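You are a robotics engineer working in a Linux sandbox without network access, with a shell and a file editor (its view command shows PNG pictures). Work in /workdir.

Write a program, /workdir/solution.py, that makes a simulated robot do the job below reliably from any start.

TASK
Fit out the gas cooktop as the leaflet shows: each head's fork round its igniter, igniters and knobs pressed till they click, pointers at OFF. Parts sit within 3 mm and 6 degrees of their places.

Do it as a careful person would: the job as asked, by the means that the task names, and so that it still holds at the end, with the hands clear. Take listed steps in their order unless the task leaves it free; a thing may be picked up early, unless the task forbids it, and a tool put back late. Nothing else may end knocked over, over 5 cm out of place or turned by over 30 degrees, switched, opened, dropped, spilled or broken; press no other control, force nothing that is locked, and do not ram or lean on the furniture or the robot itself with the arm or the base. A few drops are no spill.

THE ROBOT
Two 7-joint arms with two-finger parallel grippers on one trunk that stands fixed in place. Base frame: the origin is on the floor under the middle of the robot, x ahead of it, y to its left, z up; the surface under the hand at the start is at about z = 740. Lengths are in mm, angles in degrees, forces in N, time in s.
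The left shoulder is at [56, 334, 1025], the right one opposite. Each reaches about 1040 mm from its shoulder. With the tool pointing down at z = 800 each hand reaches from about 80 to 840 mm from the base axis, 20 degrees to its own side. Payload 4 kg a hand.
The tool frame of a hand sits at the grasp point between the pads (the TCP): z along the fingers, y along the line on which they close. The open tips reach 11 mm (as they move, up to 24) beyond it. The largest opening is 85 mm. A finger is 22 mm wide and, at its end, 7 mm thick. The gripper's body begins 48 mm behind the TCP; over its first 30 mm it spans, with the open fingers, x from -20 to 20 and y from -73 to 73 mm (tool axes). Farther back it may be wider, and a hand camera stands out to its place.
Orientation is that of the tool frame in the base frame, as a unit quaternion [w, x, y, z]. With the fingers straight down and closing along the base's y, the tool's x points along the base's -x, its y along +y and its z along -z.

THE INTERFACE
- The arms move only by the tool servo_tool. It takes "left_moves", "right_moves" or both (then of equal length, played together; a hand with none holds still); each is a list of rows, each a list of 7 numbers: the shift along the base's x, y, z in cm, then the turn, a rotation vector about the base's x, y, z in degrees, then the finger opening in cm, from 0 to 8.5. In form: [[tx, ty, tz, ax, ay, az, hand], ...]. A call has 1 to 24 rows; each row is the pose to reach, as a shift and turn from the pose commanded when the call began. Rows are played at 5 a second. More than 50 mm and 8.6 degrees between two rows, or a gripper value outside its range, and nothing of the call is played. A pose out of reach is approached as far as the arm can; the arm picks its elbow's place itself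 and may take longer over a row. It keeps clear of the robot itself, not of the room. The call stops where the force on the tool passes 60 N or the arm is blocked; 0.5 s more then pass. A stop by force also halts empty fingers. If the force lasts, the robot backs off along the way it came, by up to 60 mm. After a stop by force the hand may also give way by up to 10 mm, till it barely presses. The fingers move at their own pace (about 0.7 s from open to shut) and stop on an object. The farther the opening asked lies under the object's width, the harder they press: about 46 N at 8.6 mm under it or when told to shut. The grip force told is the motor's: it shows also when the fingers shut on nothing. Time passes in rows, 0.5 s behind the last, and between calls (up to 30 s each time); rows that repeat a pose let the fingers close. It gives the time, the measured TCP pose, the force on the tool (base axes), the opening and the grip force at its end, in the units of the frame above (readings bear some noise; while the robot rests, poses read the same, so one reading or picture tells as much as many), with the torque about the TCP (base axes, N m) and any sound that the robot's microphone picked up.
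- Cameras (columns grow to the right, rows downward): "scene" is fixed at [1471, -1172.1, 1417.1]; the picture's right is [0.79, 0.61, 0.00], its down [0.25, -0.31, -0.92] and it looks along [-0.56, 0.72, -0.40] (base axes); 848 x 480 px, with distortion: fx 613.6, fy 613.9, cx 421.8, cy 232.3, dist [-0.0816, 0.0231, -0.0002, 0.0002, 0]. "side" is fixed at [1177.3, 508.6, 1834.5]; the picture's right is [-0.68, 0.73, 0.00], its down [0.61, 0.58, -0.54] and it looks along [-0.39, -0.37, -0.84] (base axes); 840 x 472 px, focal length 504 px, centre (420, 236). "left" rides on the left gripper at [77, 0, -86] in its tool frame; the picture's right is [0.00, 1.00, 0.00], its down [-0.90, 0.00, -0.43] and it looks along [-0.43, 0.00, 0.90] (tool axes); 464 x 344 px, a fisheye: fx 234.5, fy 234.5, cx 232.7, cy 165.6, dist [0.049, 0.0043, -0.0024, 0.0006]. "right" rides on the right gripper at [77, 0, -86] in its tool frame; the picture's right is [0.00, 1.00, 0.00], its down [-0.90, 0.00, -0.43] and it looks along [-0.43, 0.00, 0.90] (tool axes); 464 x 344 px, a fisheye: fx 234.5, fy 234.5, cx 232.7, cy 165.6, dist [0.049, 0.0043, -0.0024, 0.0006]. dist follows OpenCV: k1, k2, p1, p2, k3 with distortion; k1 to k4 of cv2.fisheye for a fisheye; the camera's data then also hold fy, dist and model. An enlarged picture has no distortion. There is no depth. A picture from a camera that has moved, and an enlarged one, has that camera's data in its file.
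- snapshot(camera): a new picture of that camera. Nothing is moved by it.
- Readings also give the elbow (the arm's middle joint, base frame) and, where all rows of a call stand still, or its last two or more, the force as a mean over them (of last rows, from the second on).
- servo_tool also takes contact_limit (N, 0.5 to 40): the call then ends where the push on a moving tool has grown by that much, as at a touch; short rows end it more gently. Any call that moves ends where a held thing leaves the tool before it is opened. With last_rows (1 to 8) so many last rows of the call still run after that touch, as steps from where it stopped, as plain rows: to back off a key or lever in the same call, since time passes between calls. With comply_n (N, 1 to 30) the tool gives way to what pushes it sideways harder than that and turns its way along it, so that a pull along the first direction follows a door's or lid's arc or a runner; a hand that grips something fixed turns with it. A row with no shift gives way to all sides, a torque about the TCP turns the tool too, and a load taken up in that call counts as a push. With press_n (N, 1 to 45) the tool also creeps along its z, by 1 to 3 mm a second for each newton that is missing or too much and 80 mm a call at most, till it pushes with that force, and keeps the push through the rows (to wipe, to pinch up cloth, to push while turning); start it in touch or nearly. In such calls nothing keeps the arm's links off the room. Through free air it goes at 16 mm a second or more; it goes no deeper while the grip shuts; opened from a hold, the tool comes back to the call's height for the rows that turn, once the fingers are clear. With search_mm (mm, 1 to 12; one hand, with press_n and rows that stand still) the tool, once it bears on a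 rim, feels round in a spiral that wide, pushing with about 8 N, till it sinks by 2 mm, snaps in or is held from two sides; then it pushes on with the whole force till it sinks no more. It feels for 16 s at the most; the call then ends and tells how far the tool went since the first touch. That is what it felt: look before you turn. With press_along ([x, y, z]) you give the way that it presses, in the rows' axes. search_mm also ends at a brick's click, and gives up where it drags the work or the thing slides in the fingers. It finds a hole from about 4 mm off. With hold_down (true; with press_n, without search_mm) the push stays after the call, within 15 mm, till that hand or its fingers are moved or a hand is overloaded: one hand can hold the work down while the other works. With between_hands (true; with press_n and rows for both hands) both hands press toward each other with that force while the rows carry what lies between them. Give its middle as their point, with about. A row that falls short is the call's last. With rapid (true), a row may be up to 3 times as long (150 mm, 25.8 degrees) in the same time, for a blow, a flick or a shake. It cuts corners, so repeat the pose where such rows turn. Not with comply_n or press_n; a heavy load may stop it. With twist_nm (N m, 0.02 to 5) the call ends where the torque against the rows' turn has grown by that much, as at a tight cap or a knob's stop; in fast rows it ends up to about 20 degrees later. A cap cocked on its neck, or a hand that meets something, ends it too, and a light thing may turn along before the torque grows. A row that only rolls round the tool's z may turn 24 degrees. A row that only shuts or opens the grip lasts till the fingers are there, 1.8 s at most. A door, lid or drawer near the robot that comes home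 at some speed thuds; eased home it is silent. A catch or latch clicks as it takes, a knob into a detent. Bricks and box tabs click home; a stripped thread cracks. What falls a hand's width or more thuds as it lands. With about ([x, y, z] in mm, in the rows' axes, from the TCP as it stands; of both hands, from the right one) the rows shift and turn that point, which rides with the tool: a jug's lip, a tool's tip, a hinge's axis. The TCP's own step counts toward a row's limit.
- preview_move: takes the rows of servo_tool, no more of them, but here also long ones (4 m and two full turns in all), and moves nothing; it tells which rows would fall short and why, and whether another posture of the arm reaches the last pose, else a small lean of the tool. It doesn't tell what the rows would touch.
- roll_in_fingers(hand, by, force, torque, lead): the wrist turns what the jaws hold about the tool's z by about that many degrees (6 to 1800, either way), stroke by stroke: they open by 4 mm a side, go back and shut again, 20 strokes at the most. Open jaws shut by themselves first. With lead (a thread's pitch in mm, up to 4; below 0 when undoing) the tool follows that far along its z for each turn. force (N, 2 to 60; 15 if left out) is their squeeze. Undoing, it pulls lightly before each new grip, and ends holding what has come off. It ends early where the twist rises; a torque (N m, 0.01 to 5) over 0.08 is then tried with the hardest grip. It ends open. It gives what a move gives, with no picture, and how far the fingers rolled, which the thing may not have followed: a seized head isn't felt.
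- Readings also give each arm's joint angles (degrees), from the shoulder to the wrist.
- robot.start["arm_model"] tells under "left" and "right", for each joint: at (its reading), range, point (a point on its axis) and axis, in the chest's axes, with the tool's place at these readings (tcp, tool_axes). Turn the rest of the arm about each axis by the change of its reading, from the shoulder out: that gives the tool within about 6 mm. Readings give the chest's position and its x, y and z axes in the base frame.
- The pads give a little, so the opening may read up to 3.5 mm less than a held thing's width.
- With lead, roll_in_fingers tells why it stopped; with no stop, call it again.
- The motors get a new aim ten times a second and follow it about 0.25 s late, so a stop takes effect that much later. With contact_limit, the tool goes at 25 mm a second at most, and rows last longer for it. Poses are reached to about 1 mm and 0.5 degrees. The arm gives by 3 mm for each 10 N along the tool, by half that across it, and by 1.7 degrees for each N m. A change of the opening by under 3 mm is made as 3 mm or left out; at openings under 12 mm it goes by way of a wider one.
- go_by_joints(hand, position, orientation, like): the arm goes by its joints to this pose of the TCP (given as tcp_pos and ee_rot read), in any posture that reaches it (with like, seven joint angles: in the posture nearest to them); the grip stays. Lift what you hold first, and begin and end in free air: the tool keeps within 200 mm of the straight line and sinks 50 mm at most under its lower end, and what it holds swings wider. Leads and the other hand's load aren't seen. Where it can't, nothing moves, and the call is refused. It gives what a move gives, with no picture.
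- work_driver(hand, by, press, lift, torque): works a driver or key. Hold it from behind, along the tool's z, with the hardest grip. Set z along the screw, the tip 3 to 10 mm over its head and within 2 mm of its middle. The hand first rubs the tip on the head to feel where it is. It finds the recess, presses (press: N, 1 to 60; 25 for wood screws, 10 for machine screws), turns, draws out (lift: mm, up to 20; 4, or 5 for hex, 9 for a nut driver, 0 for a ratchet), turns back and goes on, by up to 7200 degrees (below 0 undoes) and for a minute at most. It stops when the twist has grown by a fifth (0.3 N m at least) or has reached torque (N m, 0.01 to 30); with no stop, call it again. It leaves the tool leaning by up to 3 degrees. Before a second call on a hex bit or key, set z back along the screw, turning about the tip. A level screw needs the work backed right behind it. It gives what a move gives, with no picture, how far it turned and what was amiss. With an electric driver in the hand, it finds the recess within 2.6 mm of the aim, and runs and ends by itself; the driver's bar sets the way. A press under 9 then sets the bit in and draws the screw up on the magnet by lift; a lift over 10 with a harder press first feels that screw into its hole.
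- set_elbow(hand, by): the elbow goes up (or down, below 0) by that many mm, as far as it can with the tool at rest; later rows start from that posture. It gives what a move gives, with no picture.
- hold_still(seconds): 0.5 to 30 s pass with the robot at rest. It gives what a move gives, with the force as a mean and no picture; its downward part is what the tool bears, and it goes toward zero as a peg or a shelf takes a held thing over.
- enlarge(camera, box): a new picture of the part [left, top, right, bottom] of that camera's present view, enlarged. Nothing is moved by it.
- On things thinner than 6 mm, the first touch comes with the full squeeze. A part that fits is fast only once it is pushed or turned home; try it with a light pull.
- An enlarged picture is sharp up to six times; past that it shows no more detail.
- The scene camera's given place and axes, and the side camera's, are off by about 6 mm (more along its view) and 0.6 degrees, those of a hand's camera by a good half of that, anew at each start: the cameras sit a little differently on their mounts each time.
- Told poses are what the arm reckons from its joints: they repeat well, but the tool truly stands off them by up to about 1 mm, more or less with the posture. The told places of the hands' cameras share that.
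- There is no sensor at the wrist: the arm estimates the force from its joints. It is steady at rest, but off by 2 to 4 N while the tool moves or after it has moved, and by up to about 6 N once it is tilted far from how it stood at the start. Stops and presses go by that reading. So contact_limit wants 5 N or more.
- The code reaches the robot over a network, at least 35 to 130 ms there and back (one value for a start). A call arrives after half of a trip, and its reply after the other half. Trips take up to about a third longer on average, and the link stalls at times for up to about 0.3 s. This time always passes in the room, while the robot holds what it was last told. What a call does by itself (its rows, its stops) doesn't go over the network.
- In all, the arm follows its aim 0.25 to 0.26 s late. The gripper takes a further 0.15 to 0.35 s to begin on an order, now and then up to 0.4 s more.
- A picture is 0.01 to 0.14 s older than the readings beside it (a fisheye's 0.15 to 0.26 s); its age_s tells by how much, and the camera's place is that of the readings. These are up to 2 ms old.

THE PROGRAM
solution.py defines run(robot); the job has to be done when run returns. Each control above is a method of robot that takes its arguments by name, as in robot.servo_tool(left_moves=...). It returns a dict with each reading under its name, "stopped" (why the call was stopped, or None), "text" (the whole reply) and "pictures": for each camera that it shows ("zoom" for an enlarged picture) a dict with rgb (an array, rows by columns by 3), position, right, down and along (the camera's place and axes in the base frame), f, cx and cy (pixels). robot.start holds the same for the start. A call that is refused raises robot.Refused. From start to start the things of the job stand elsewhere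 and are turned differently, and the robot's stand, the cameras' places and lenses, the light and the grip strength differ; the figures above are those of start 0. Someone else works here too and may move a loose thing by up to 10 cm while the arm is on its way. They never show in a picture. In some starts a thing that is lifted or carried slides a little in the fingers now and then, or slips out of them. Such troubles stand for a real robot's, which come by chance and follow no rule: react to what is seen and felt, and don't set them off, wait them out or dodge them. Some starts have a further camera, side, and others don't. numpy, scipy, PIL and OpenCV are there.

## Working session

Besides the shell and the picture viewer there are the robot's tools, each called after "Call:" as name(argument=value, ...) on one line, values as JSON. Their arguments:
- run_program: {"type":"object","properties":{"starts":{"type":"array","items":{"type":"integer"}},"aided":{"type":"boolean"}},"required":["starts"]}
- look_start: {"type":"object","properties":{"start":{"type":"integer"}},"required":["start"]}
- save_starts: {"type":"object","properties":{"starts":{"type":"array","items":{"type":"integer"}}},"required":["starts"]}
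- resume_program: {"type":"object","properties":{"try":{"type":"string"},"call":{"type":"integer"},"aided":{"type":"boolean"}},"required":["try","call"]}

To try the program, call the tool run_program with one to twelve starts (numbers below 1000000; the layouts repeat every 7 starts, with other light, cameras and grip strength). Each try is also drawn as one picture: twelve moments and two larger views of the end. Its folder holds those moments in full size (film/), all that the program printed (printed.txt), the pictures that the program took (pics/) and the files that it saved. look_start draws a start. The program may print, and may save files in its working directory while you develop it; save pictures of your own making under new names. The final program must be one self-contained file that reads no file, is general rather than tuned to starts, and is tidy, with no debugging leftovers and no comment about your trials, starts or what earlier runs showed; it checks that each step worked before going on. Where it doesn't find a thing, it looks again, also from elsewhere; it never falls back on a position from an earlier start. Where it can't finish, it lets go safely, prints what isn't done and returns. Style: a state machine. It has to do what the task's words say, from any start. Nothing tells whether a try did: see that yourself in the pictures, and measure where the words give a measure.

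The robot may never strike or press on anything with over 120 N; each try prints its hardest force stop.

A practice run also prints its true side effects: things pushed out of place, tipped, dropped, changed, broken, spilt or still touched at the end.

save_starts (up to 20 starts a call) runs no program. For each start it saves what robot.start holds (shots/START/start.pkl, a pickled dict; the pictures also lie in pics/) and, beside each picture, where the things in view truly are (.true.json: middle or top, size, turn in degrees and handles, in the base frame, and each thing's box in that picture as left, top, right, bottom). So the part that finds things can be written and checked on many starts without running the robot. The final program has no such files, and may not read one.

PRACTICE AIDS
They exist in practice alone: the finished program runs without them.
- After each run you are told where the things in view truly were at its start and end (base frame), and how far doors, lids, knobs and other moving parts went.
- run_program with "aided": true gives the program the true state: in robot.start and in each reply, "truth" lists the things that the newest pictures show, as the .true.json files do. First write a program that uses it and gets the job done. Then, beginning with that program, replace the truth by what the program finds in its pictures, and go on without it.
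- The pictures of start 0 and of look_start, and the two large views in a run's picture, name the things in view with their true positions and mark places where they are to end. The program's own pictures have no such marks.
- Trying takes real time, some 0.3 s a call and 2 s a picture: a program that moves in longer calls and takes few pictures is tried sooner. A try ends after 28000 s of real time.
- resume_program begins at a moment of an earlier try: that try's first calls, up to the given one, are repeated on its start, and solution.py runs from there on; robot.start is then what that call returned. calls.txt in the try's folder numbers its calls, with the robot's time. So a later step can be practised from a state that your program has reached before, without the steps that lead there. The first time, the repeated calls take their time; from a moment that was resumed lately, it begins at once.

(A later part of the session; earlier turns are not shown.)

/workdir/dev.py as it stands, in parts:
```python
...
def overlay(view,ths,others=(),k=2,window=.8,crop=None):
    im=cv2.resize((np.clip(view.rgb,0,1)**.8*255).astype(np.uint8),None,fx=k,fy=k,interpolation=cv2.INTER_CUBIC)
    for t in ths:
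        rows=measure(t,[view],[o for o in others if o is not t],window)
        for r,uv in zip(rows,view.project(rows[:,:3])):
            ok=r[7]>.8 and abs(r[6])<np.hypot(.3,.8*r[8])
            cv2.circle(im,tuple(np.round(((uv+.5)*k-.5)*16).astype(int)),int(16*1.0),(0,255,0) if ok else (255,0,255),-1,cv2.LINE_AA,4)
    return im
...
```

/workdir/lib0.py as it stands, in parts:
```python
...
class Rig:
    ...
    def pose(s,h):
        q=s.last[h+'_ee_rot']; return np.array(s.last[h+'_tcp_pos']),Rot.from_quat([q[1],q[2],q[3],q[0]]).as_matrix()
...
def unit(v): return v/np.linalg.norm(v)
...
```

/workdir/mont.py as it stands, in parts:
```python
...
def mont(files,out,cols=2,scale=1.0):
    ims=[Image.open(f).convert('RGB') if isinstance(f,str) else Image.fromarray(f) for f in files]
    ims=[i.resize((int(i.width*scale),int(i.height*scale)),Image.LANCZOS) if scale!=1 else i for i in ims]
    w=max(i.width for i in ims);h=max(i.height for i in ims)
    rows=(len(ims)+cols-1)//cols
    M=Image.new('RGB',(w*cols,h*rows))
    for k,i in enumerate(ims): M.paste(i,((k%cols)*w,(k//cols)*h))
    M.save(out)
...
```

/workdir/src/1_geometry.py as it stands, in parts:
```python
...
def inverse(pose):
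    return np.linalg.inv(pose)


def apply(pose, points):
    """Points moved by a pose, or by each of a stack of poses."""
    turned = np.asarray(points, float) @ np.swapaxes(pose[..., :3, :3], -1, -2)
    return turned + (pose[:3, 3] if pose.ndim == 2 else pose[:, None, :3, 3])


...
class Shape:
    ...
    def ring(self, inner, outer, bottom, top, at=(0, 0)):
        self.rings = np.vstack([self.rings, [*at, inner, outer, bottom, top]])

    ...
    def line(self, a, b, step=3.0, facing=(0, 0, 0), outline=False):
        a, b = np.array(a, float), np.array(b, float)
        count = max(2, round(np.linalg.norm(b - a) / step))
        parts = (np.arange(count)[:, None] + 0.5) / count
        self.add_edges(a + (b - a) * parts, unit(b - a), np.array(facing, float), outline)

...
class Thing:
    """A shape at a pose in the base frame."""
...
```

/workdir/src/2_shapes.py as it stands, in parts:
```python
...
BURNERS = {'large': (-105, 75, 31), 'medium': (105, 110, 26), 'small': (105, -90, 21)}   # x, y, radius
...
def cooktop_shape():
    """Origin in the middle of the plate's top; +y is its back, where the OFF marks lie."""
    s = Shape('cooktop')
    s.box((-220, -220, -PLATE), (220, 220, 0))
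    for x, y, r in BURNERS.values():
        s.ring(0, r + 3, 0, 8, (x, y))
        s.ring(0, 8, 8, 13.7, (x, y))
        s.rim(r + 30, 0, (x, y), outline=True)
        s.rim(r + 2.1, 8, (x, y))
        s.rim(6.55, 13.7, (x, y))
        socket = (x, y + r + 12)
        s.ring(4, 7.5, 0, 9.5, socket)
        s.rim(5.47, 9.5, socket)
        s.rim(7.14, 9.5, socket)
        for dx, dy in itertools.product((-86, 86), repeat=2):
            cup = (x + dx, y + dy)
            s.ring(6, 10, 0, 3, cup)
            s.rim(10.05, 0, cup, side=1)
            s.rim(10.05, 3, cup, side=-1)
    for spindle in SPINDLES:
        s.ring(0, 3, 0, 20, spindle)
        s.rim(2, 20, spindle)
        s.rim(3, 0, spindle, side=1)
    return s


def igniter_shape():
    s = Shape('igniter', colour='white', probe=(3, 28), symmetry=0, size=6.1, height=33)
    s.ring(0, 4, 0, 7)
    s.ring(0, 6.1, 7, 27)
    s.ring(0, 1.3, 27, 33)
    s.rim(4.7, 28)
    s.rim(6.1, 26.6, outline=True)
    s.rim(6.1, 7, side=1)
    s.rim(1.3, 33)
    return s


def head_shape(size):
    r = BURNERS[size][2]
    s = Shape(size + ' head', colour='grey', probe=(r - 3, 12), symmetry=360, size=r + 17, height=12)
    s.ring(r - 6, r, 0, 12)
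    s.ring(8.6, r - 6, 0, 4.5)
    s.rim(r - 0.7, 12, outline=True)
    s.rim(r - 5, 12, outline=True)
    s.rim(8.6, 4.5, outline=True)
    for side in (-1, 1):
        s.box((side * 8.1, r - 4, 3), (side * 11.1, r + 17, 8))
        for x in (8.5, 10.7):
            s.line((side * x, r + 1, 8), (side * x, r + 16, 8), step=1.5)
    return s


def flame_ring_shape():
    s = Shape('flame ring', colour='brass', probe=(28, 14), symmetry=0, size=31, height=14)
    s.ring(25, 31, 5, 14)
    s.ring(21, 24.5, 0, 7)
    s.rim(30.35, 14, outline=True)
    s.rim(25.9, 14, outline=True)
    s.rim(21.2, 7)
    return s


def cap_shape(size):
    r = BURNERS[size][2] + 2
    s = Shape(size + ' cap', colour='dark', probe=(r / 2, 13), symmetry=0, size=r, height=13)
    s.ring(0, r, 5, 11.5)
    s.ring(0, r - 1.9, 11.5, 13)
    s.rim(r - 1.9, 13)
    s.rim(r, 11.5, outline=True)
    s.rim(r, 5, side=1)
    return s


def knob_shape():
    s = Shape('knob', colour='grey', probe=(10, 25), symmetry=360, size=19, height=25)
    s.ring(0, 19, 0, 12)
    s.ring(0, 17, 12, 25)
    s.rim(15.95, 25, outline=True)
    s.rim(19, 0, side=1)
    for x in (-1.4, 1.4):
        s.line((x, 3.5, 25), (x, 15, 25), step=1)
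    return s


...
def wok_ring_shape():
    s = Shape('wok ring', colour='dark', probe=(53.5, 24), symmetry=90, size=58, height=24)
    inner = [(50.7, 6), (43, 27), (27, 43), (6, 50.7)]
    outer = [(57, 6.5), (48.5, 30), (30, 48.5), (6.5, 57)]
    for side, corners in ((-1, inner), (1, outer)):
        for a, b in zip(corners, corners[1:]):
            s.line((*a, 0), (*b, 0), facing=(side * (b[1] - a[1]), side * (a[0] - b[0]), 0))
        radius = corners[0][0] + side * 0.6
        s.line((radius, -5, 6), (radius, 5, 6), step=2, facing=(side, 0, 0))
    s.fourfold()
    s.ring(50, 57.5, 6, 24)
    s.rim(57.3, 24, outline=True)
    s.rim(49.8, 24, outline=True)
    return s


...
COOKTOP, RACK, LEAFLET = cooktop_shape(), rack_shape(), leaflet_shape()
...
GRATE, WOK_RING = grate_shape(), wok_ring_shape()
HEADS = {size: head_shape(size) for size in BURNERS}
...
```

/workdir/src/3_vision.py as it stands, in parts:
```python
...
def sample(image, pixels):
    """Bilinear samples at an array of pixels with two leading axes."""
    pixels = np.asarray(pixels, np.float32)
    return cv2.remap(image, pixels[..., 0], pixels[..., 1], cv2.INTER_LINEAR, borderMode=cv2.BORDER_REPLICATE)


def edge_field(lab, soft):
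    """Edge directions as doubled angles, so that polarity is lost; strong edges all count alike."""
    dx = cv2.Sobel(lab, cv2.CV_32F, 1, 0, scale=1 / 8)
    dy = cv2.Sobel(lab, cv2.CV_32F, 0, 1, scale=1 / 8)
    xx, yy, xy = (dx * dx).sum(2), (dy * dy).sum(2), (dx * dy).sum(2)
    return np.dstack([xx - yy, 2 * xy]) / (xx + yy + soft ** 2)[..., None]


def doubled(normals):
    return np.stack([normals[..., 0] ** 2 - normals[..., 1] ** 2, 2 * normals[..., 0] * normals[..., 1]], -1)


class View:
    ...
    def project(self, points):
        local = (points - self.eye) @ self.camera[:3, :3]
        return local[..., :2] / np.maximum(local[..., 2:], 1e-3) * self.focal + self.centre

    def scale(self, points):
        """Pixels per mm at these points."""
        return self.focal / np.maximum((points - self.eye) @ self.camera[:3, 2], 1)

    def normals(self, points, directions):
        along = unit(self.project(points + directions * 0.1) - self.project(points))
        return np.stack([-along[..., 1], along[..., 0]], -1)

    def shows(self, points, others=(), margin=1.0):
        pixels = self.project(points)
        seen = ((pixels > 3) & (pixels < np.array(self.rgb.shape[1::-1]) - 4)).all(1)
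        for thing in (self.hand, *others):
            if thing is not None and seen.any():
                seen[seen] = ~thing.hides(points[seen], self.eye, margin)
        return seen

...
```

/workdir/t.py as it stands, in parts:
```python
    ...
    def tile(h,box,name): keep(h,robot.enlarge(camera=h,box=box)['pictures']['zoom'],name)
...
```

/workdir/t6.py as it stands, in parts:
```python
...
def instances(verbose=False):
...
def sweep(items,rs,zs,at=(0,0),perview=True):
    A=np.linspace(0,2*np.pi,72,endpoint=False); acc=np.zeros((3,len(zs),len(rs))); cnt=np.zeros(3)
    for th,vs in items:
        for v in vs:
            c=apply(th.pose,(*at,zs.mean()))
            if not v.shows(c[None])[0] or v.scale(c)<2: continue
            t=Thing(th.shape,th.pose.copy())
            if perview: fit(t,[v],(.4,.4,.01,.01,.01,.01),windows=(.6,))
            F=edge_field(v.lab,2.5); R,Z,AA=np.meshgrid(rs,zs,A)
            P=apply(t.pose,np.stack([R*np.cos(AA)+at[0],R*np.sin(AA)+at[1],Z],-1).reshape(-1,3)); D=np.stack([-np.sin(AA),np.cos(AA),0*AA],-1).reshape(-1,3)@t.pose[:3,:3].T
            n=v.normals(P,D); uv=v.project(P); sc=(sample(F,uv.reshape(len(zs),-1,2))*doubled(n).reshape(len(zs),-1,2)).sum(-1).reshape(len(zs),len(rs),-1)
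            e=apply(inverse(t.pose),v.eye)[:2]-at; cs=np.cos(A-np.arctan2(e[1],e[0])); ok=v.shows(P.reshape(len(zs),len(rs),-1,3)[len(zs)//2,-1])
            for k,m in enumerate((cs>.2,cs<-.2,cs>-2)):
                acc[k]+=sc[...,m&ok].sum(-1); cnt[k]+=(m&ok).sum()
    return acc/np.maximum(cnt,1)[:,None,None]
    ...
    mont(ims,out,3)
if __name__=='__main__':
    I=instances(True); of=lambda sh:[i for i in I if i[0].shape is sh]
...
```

View /workdir/v/a.png

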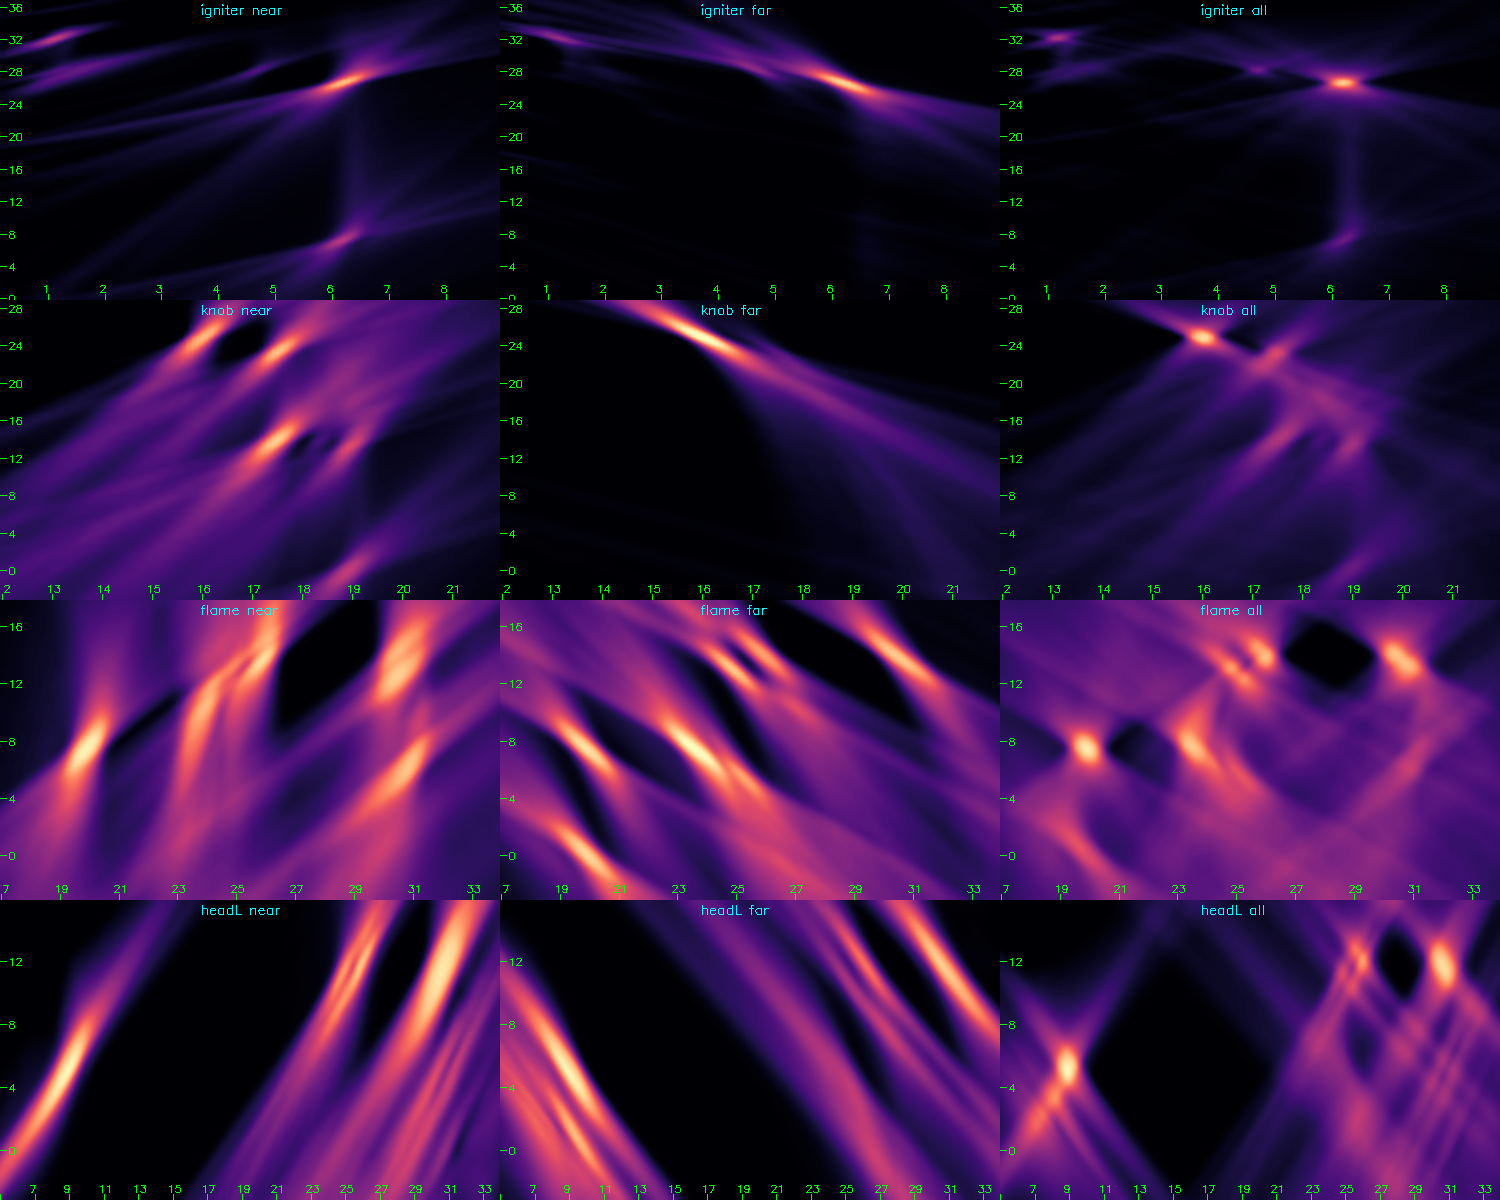

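View /workdir/v/b.png

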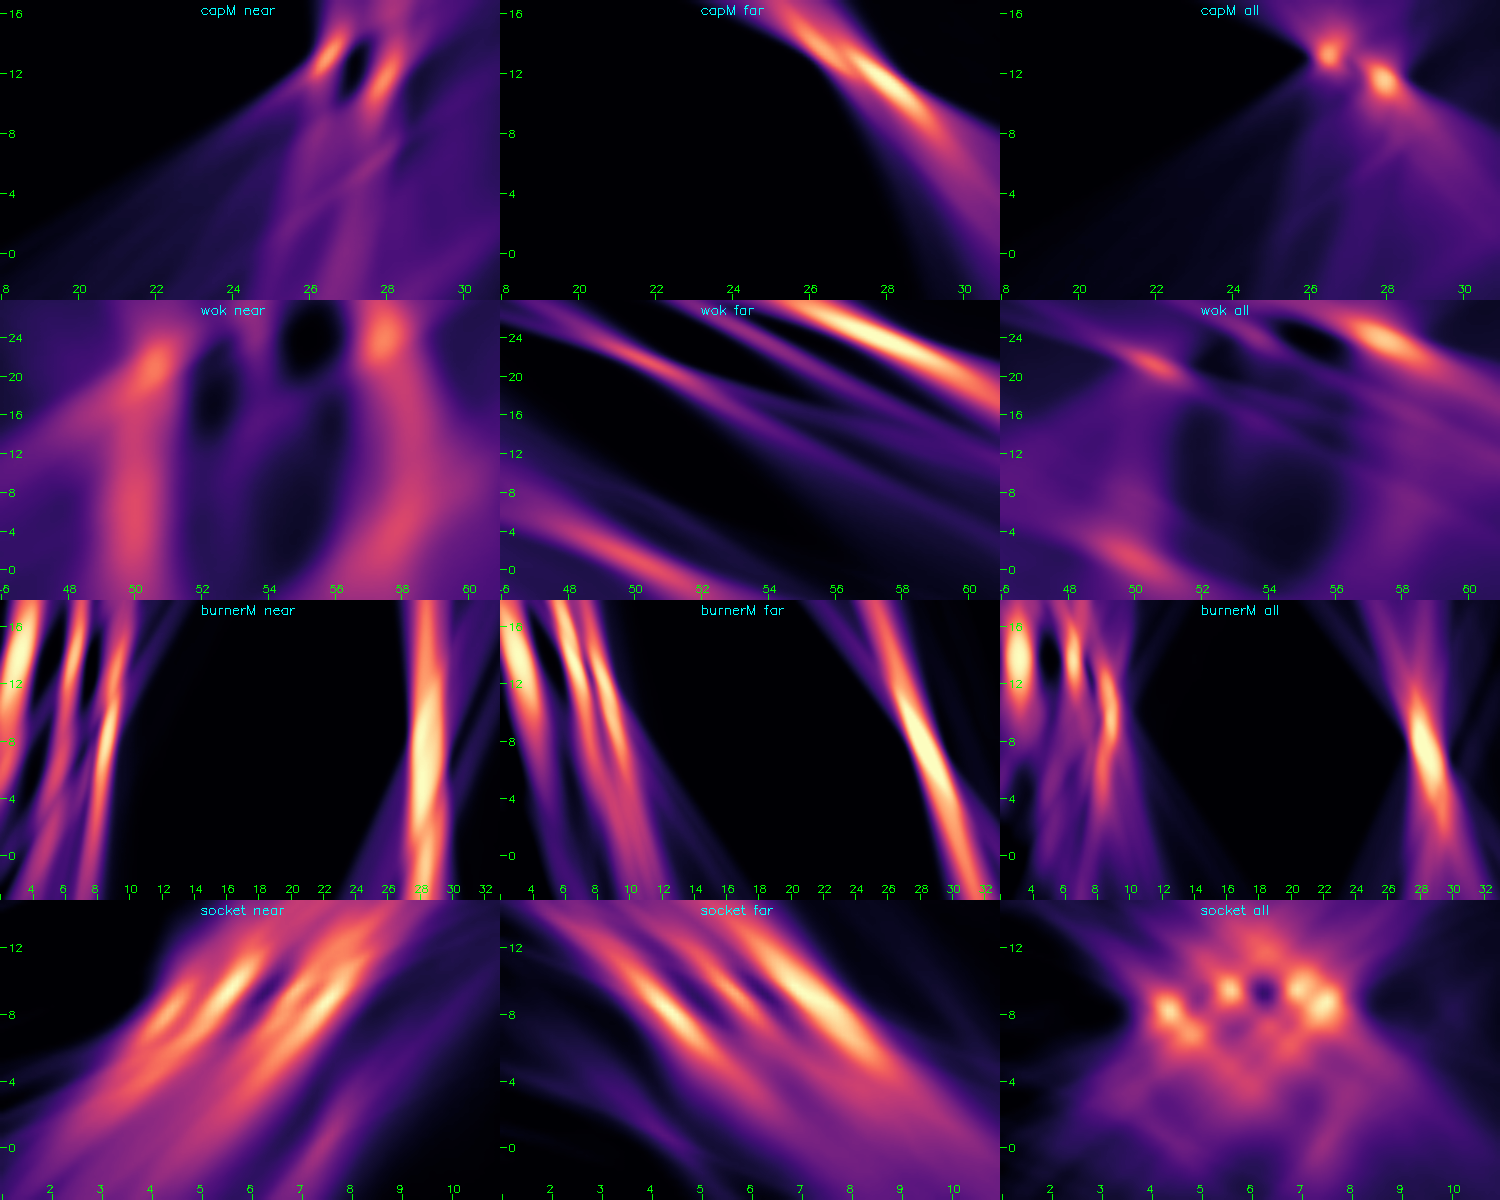

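```bash
cd /workdir && python3 - <<'E'
s=open('src/2_shapes.py').read()
s=s.replace("""        s.rim(r + 2.1, 8, (x, y))
        s.rim(6.55, 13.7, (x, y))
""","""        s.rim(r + 2, 8, (x, y))
        s.rim(6.5, 13.7, (x, y))
        s.rim(3.2, 13.7, (x, y))
""").replace("""        s.rim(5.47, 9.5, socket)
        s.rim(7.14, 9.5, socket)
""","""        for radius, z in ((4.3, 8.2), (5.6, 9.5), (7.5, 8.7)):
            s.rim(radius, z, socket)
""").replace("s.ring(4, 7.5, 0, 9.5, socket)","s.ring(4.5, 7.5, 0, 8.5, socket)")
s=s.replace("""    s.rim(4.7, 28)
    s.rim(6.1, 26.6, outline=True)
    s.rim(6.1, 7, side=1)
    s.rim(1.3, 33)
""","""    s.rim(4.7, 28.2)
    s.rim(6.2, 26.7, outline=True)
    s.rim(6.2, 7.3, side=1)
    s.rim(1.2, 32.3)
""").replace("s.ring(0, 1.3, 27, 33)","s.ring(0, 1.3, 27, 32.3)")
s=s.replace("s.rim(r - 0.7, 12, outline=True)","s.rim(r - 0.45, 12, outline=True)").replace("s.rim(8.6, 4.5, outline=True)","s.rim(8.9, 5.2, outline=True)").replace("s.ring(8.6, r - 6, 0, 4.5)","s.ring(8.9, r - 6, 0, 5.2)")
s=s.replace("""    s.ring(21, 24.5, 0, 7)
    s.rim(30.35, 14, outline=True)
    s.rim(25.9, 14, outline=True)
    s.rim(21.2, 7)
""","""    s.ring(20, 23.5, 0, 7.5)
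    s.rim(30.4, 14, outline=True)
    s.rim(26, 14, outline=True)
    s.rim(19.9, 7.5, outline=True)
    s.rim(23.4, 7.7)
""")
s=s.replace("""    s.ring(0, r - 1.9, 11.5, 13)
    s.rim(r - 1.9, 13)
    s.rim(r, 11.5, outline=True)
    s.rim(r, 5, side=1)
""","""    s.ring(0, r - 1.5, 11.5, 13)
    s.rim(r - 1.5, 13)
    s.rim(r - 0.1, 11.4, outline=True)
""")
s=s.replace("""    s.ring(0, 19, 0, 12)
    s.ring(0, 17, 12, 25)
    s.rim(15.95, 25, outline=True)
    s.rim(19, 0, side=1)
""","""    s.ring(0, 19, 0, 13.5)
    s.ring(0, 17.5, 13.5, 23.3)
    s.ring(0, 16, 23.3, 25)
    s.rim(16, 25, outline=True)
    for radius, z in ((17.5, 23.4), (17.5, 14), (19, 0)):
        s.rim(radius, z, side=1)
""")
s=s.replace("""    s.rim(57.3, 24, outline=True)
    s.rim(49.8, 24, outline=True)
""","""    s.rim(57.5, 24, outline=True)
    s.rim(50.6, 21.3, outline=True)
""").replace("s.ring(50, 57.5, 6, 24)","s.ring(50.3, 58, 6, 21)\n    s.ring(53.5, 57.5, 21, 24)")
open('src/2_shapes.py','w').write(s)
E
cat > t7.py <<'E'
from t6 import *
from scipy.ndimage import maximum_filter
def lsweep(items,segs,us,zs):
    # segs: list of (a(2),b(2),normal(2))
    acc=np.zeros((3,len(zs),len(us))); cnt=np.zeros(3)
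    for th,vs in items:
        for v in vs:
            t=Thing(th.shape,th.pose.copy()); fit(t,[v],(.4,.4,.01,.01,.01,.5),windows=(.6,)); F=edge_field(v.lab,2.5)
            for a,b,nn in segs:
                a,b,nn=map(np.array,(a,b,nn)); U,Z,K=np.meshgrid(us,zs,np.linspace(0,1,10))
                P=apply(t.pose,np.concatenate([a+K[...,None]*(b-a)+U[...,None]*nn,Z[...,None]],-1).reshape(-1,3)); D=np.tile(t.pose[:3,:2]@unit(b-a),(len(P),1))
                if not v.shows(P[[len(P)//2]])[0]: continue
                sc=(sample(F,v.project(P).reshape(len(zs),-1,2))*doubled(v.normals(P,D)).reshape(len(zs),-1,2)).sum(-1).reshape(len(zs),len(us),-1).mean(-1)
                c=(apply(inverse(t.pose),v.eye)[:2]-a-nn*us.mean())@nn
                for k,m in enumerate((c>0,c<0,True)):
                    if m: acc[k]+=sc; cnt[k]+=1
    return acc/np.maximum(cnt,1)[:,None,None]
def draw(S,name,r0,r1,z0,z1):
    ims=[];W,H=500,240; rs=np.arange(r0,r1,.1); zs=np.arange(z0,z1,.25)
    for k in range(3):
        im=cv2.applyColorMap(cv2.resize((np.clip(S[k]/.9,0,1)[::-1]*255).astype(np.uint8),(W,H)),cv2.COLORMAP_MAGMA)[...,::-1].copy()
        for r in range(int(np.ceil(r0)),int(r1),2 if r1-r0>12 else 1):
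            x=int((r-r0+.05)/(r1-r0)*W); cv2.line(im,(x,H-6),(x,H),(0,255,0)); cv2.putText(im,str(r),(x-6,H-8),0,.35,(0,255,0))
        for z in range(0,int(z1),2):
            y=int(H-(z-z0+.125)/(z1-z0)*H); cv2.line(im,(0,y),(6,y),(0,255,0)); cv2.putText(im,str(z),(8,y+4),0,.35,(0,255,0))
        cv2.putText(im,name+' '+('near','far','all')[k],(200,14),0,.45,(0,255,255)); ims.append(im)
    pk=np.argwhere((S[2]==maximum_filter(S[2],(13,9)))&(S[2]>.35)); print(name,[(round(rs[j],1),round(zs[i],2),round(S[2][i,j],2)) for i,j in pk])
    return ims
if __name__=='__main__':
    I=instances(True); of=lambda sh:[i for i in I if i[0].shape is sh]; ims=[]
    rg=lambda r0,r1,z0,z1:(np.arange(r0,r1,.1),np.arange(z0,z1,.25))
    b=(3,13,-3,8); ims+=draw(sweep(of(COOKTOP),*rg(*b),(19,-4)),'cup',*b)
    b=(.3,8,-3,24); ims+=draw(sweep(of(COOKTOP),*rg(*b),(-47,-160)),'spindle',*b)
    b=(5,14,-2,14); S=np.mean([lsweep(of(HEADS[k]),[((0,BURNERS[k][2]+2),(0,BURNERS[k][2]+15),(s,0)) for s in (-1,1)],*rg(*b)) for k in BURNERS],0); ims+=draw(S,'prong',*b)
    b=(12,22,-2,14); S=np.mean([lsweep(of(HEADS[k]),[((s*8.7,BURNERS[k][2]),(s*10.5,BURNERS[k][2]),(0,1)) for s in (-1,1)],*rg(*b)) for k in BURNERS],0); ims+=draw(S,'tip',*b)
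    b=(5,28,-2,15); ims+=draw(sweep(of(HEADS['medium']),*rg(*b)),'headM',*b); draw(sweep(of(HEADS['small']),*rg(*b)),'headS',*b)
    mont(ims,'v/a.png',3)
    ims=[]
    for th,vs in of(WOK_RING):
        for v in vs: ims.append(overlay(v,[th],k=640/max(v.rgb.shape)))
    mont(ims,'v/b.png',3)
E
time python3 t7.py 2>&1 | sed 's/np.float64//g' | awk 'NR<16 || NR>30'
```

```text
cooktop left 11 0.87 [-1.16 -0.14  0.68  0.28  0.09]
cooktop right 5 0.64 [ 0.16  0.2   1.92 -0.28  0.05]
large head 2 0.67 [-0.35  0.69  0.88  1.75  0.02]
large cap 1 0.95 [-0.92  0.79  0.65  0.    0.  ]
grate 2 0.92 [-1.21  0.71  0.18 -0.32  0.01]
medium head 3 0.78 [-0.05  1.09  1.09 -0.89  0.03]
medium cap 4 0.98 [-1.03 -0.01 -0.88 -0.    0.05]
grate 1 0.99 [-0.45  0.7  -0.15  0.28  0.02]
small head 3 0.68 [-0.5   0.55  0.18 -0.72  0.01]
flame ring 6 0.93 [-1.07 -0.45 -1.1   0.    0.02]
wok ring 3 0.60 [-0.47 -0.12 -0.81 -0.11  0.02]
igniter 5 0.92 [-0.72 -0.23  0.4  -0.    0.  ]
knob 2 0.96 [-0.62  0.08 -0.68 -0.14  0.01]
igniter 3 0.90 [-0.69 -0.29  0.29 -0.    0.01]
knob 2 0.98 [-0.62 -0.25 -0.8  -0.02  0.02]
cup [((8.4), (-3.0), (0.4)), ((5.9), (-0.5), (0.55)), ((10.8), (-0.25), (0.6)), ((10.2), (2.5), (0.55)), ((7.4), (4.0), (0.37)), ((9.1), (5.0), (0.46))]
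spindle [((2.0), (17.25), (0.38)), ((2.8), (18.25), (0.35))]
prong [((8.4), (-0.25), (0.57)), ((11.7), (-0.25), (0.55)), ((7.1), (2.25), (0.53)), ((12.6), (2.5), (0.52)), ((9.5), (2.75), (0.69)), ((10.5), (2.75), (0.68)), ((10.0), (3.5), (0.68)), ((8.8), (5.0), (0.67)), ((11.0), (5.25), (0.67)), ((9.8), (6.25), (0.65))]
tip [((18.1), (0.25), (0.41)), ((17.2), (4.25), (0.45))]
headM [((22.3), (-1.75), (0.36)), ((24.2), (3.25), (0.38)), ((8.9), (5.0), (0.96)), ((19.8), (5.25), (0.52)), ((26.4), (5.25), (0.37)), ((25.9), (6.0), (0.37)), ((19.9), (11.0), (0.54)), ((21.0), (11.75), (0.84)), ((25.5), (11.75), (0.92))]
headS [((15.6), (3.25), (0.36)), ((19.5), (3.5), (0.37)), ((8.9), (5.5), (0.86)), ((20.8), (5.75), (0.39)), ((14.6), (6.0), (0.39)), ((13.9), (6.5), (0.38)), ((14.9), (11.25), (0.55)), ((16.0), (12.0), (0.74)), ((20.5), (12.25), (0.83))]
real	0m12.800s
user	0m18.305s
sys	0m1.197s
```

View /workdir/v/a.png

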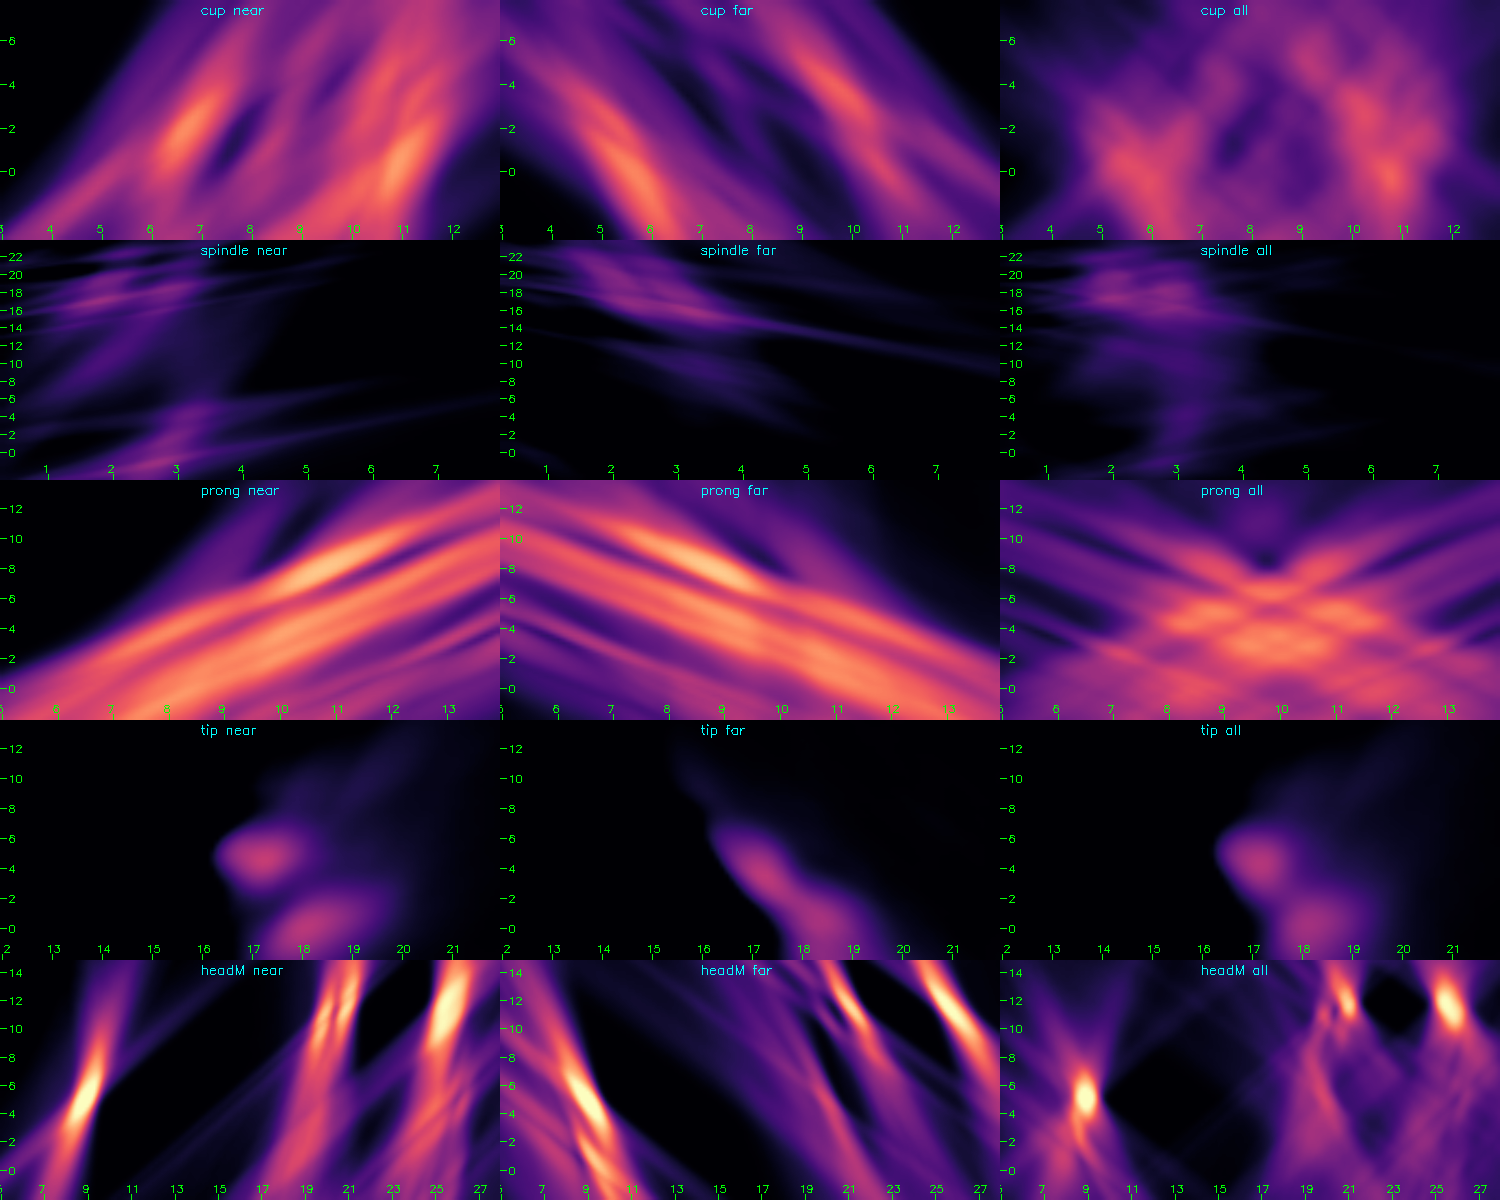

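View /workdir/v/b.png

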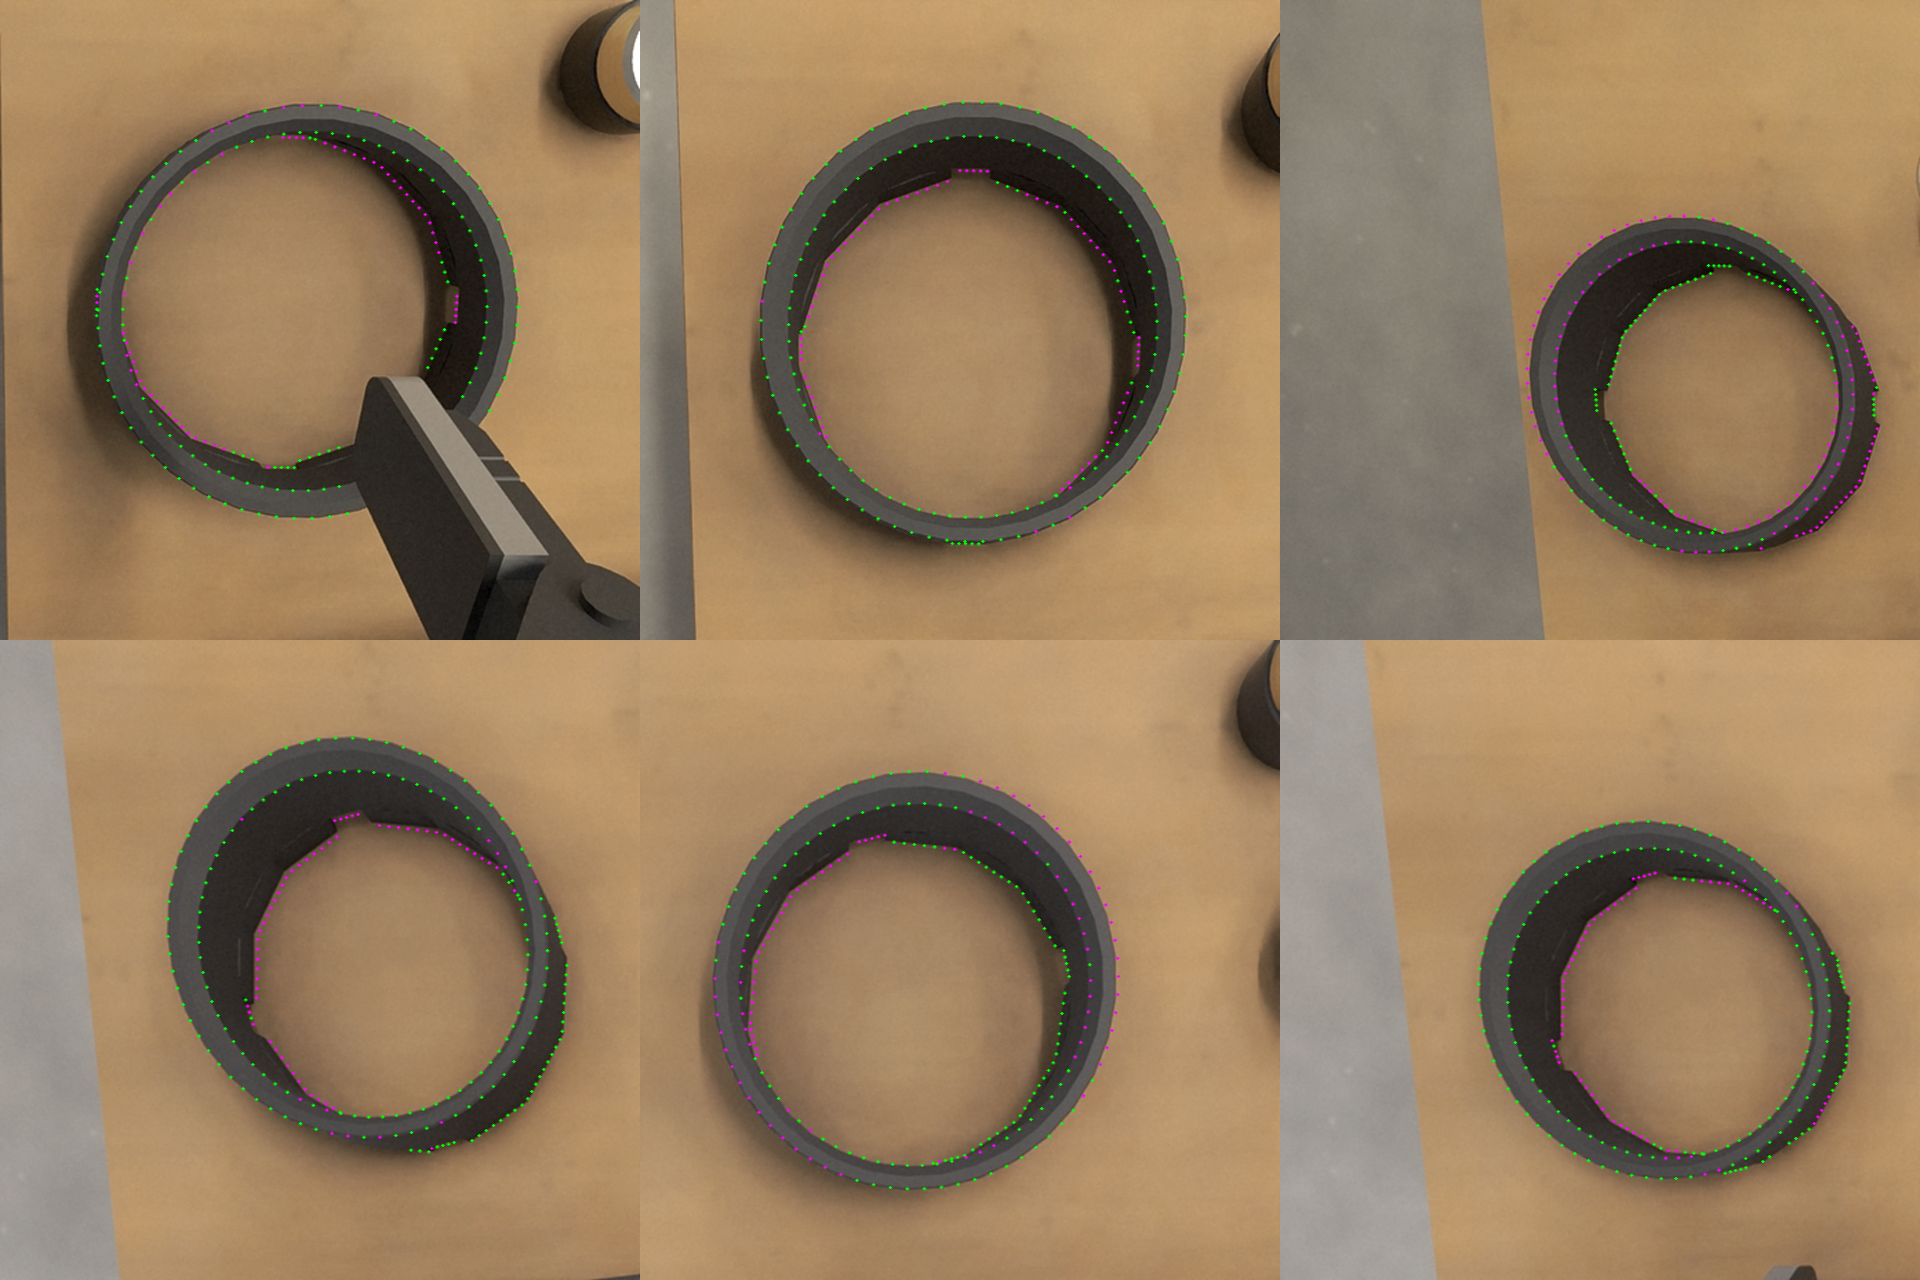

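```bash
cd /workdir && sed -i 's/if perview: fit(t,\[v\],(.4,.4,.01,.01,.01,.01),windows=(.6,))/if perview: fit(t,[v],(1,1,1,.1,.1,.3),windows=(1.6,1,.6))/' t6.py && sed -i 's/fit(t,\[v\],(.4,.4,.01,.01,.01,.5),windows=(.6,))/fit(t,[v],(1,1,1,.05,.05,.3),windows=(1.2,.6))/' t7.py && cat > t8.py <<'E'
from t7 import *
I=instances(); of=lambda sh:[i for i in I if i[0].shape is sh]; ims=[]
rg=lambda r0,r1,z0,z1:(np.arange(r0,r1,.1),np.arange(z0,z1,.25))
b=(3,13,-3,8); draw(sweep(of(COOKTOP),*rg(*b),(19,-4)),'cup',*b); draw(sweep(of(COOKTOP),*rg(*b),(-19,-11)),'cup',*b)
b=(.3,8,-3,24); draw(sweep(of(COOKTOP),*rg(*b),(-47,-160)),'spindle',*b);draw(sweep(of(COOKTOP),*rg(*b),(-109,-160)),'spindle',*b)
def crop(v,t,at,r,n=380):
    X=apply(t.pose,at); c=v.project(X); k=n/2/(r*v.scale(X)); 
    if not v.shows(X[None])[0] or v.scale(X)<2.5: return []
    u=Thing(t.shape,t.pose.copy()); fit(u,[v],(1,1,1,.1,.1,.3))
    return [cv2.getRectSubPix(overlay(v,[u],k=k),(n,n),tuple((c+.5)*k))]
A=[];B=[];C=[]
for t,vs in of(COOKTOP):
    for v in vs: A+=crop(v,t,(-47,-160,10),16); B+=crop(v,t,(19,-4,0),16)
for k in BURNERS:
    for t,vs in of(HEADS[k]):
        for v in vs: C+=crop(v,t,(0,BURNERS[k][2]+7,5),20)
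print(len(A),len(B),len(C))
mont(A[:5]+B[:5]+C[:10],'v/a.png',5)
E
time python3 t8.py 2>&1 | sed 's/np.float64//g'
```

```text
cup [((5.7), (0.25), (0.8)), ((10.6), (2.0), (0.72)), ((7.9), (3.5), (0.36)), ((9.0), (6.0), (0.46))]
cup [((5.7), (0.5), (0.84)), ((10.4), (2.75), (0.78)), ((7.9), (3.75), (0.54))]
spindle [((3.0), (17.0), (0.53)), ((2.0), (18.25), (0.57))]
spindle [((1.9), (18.25), (0.47))]
10 7 16
real	0m9.059s
user	0m11.938s
sys	0m0.897s
```

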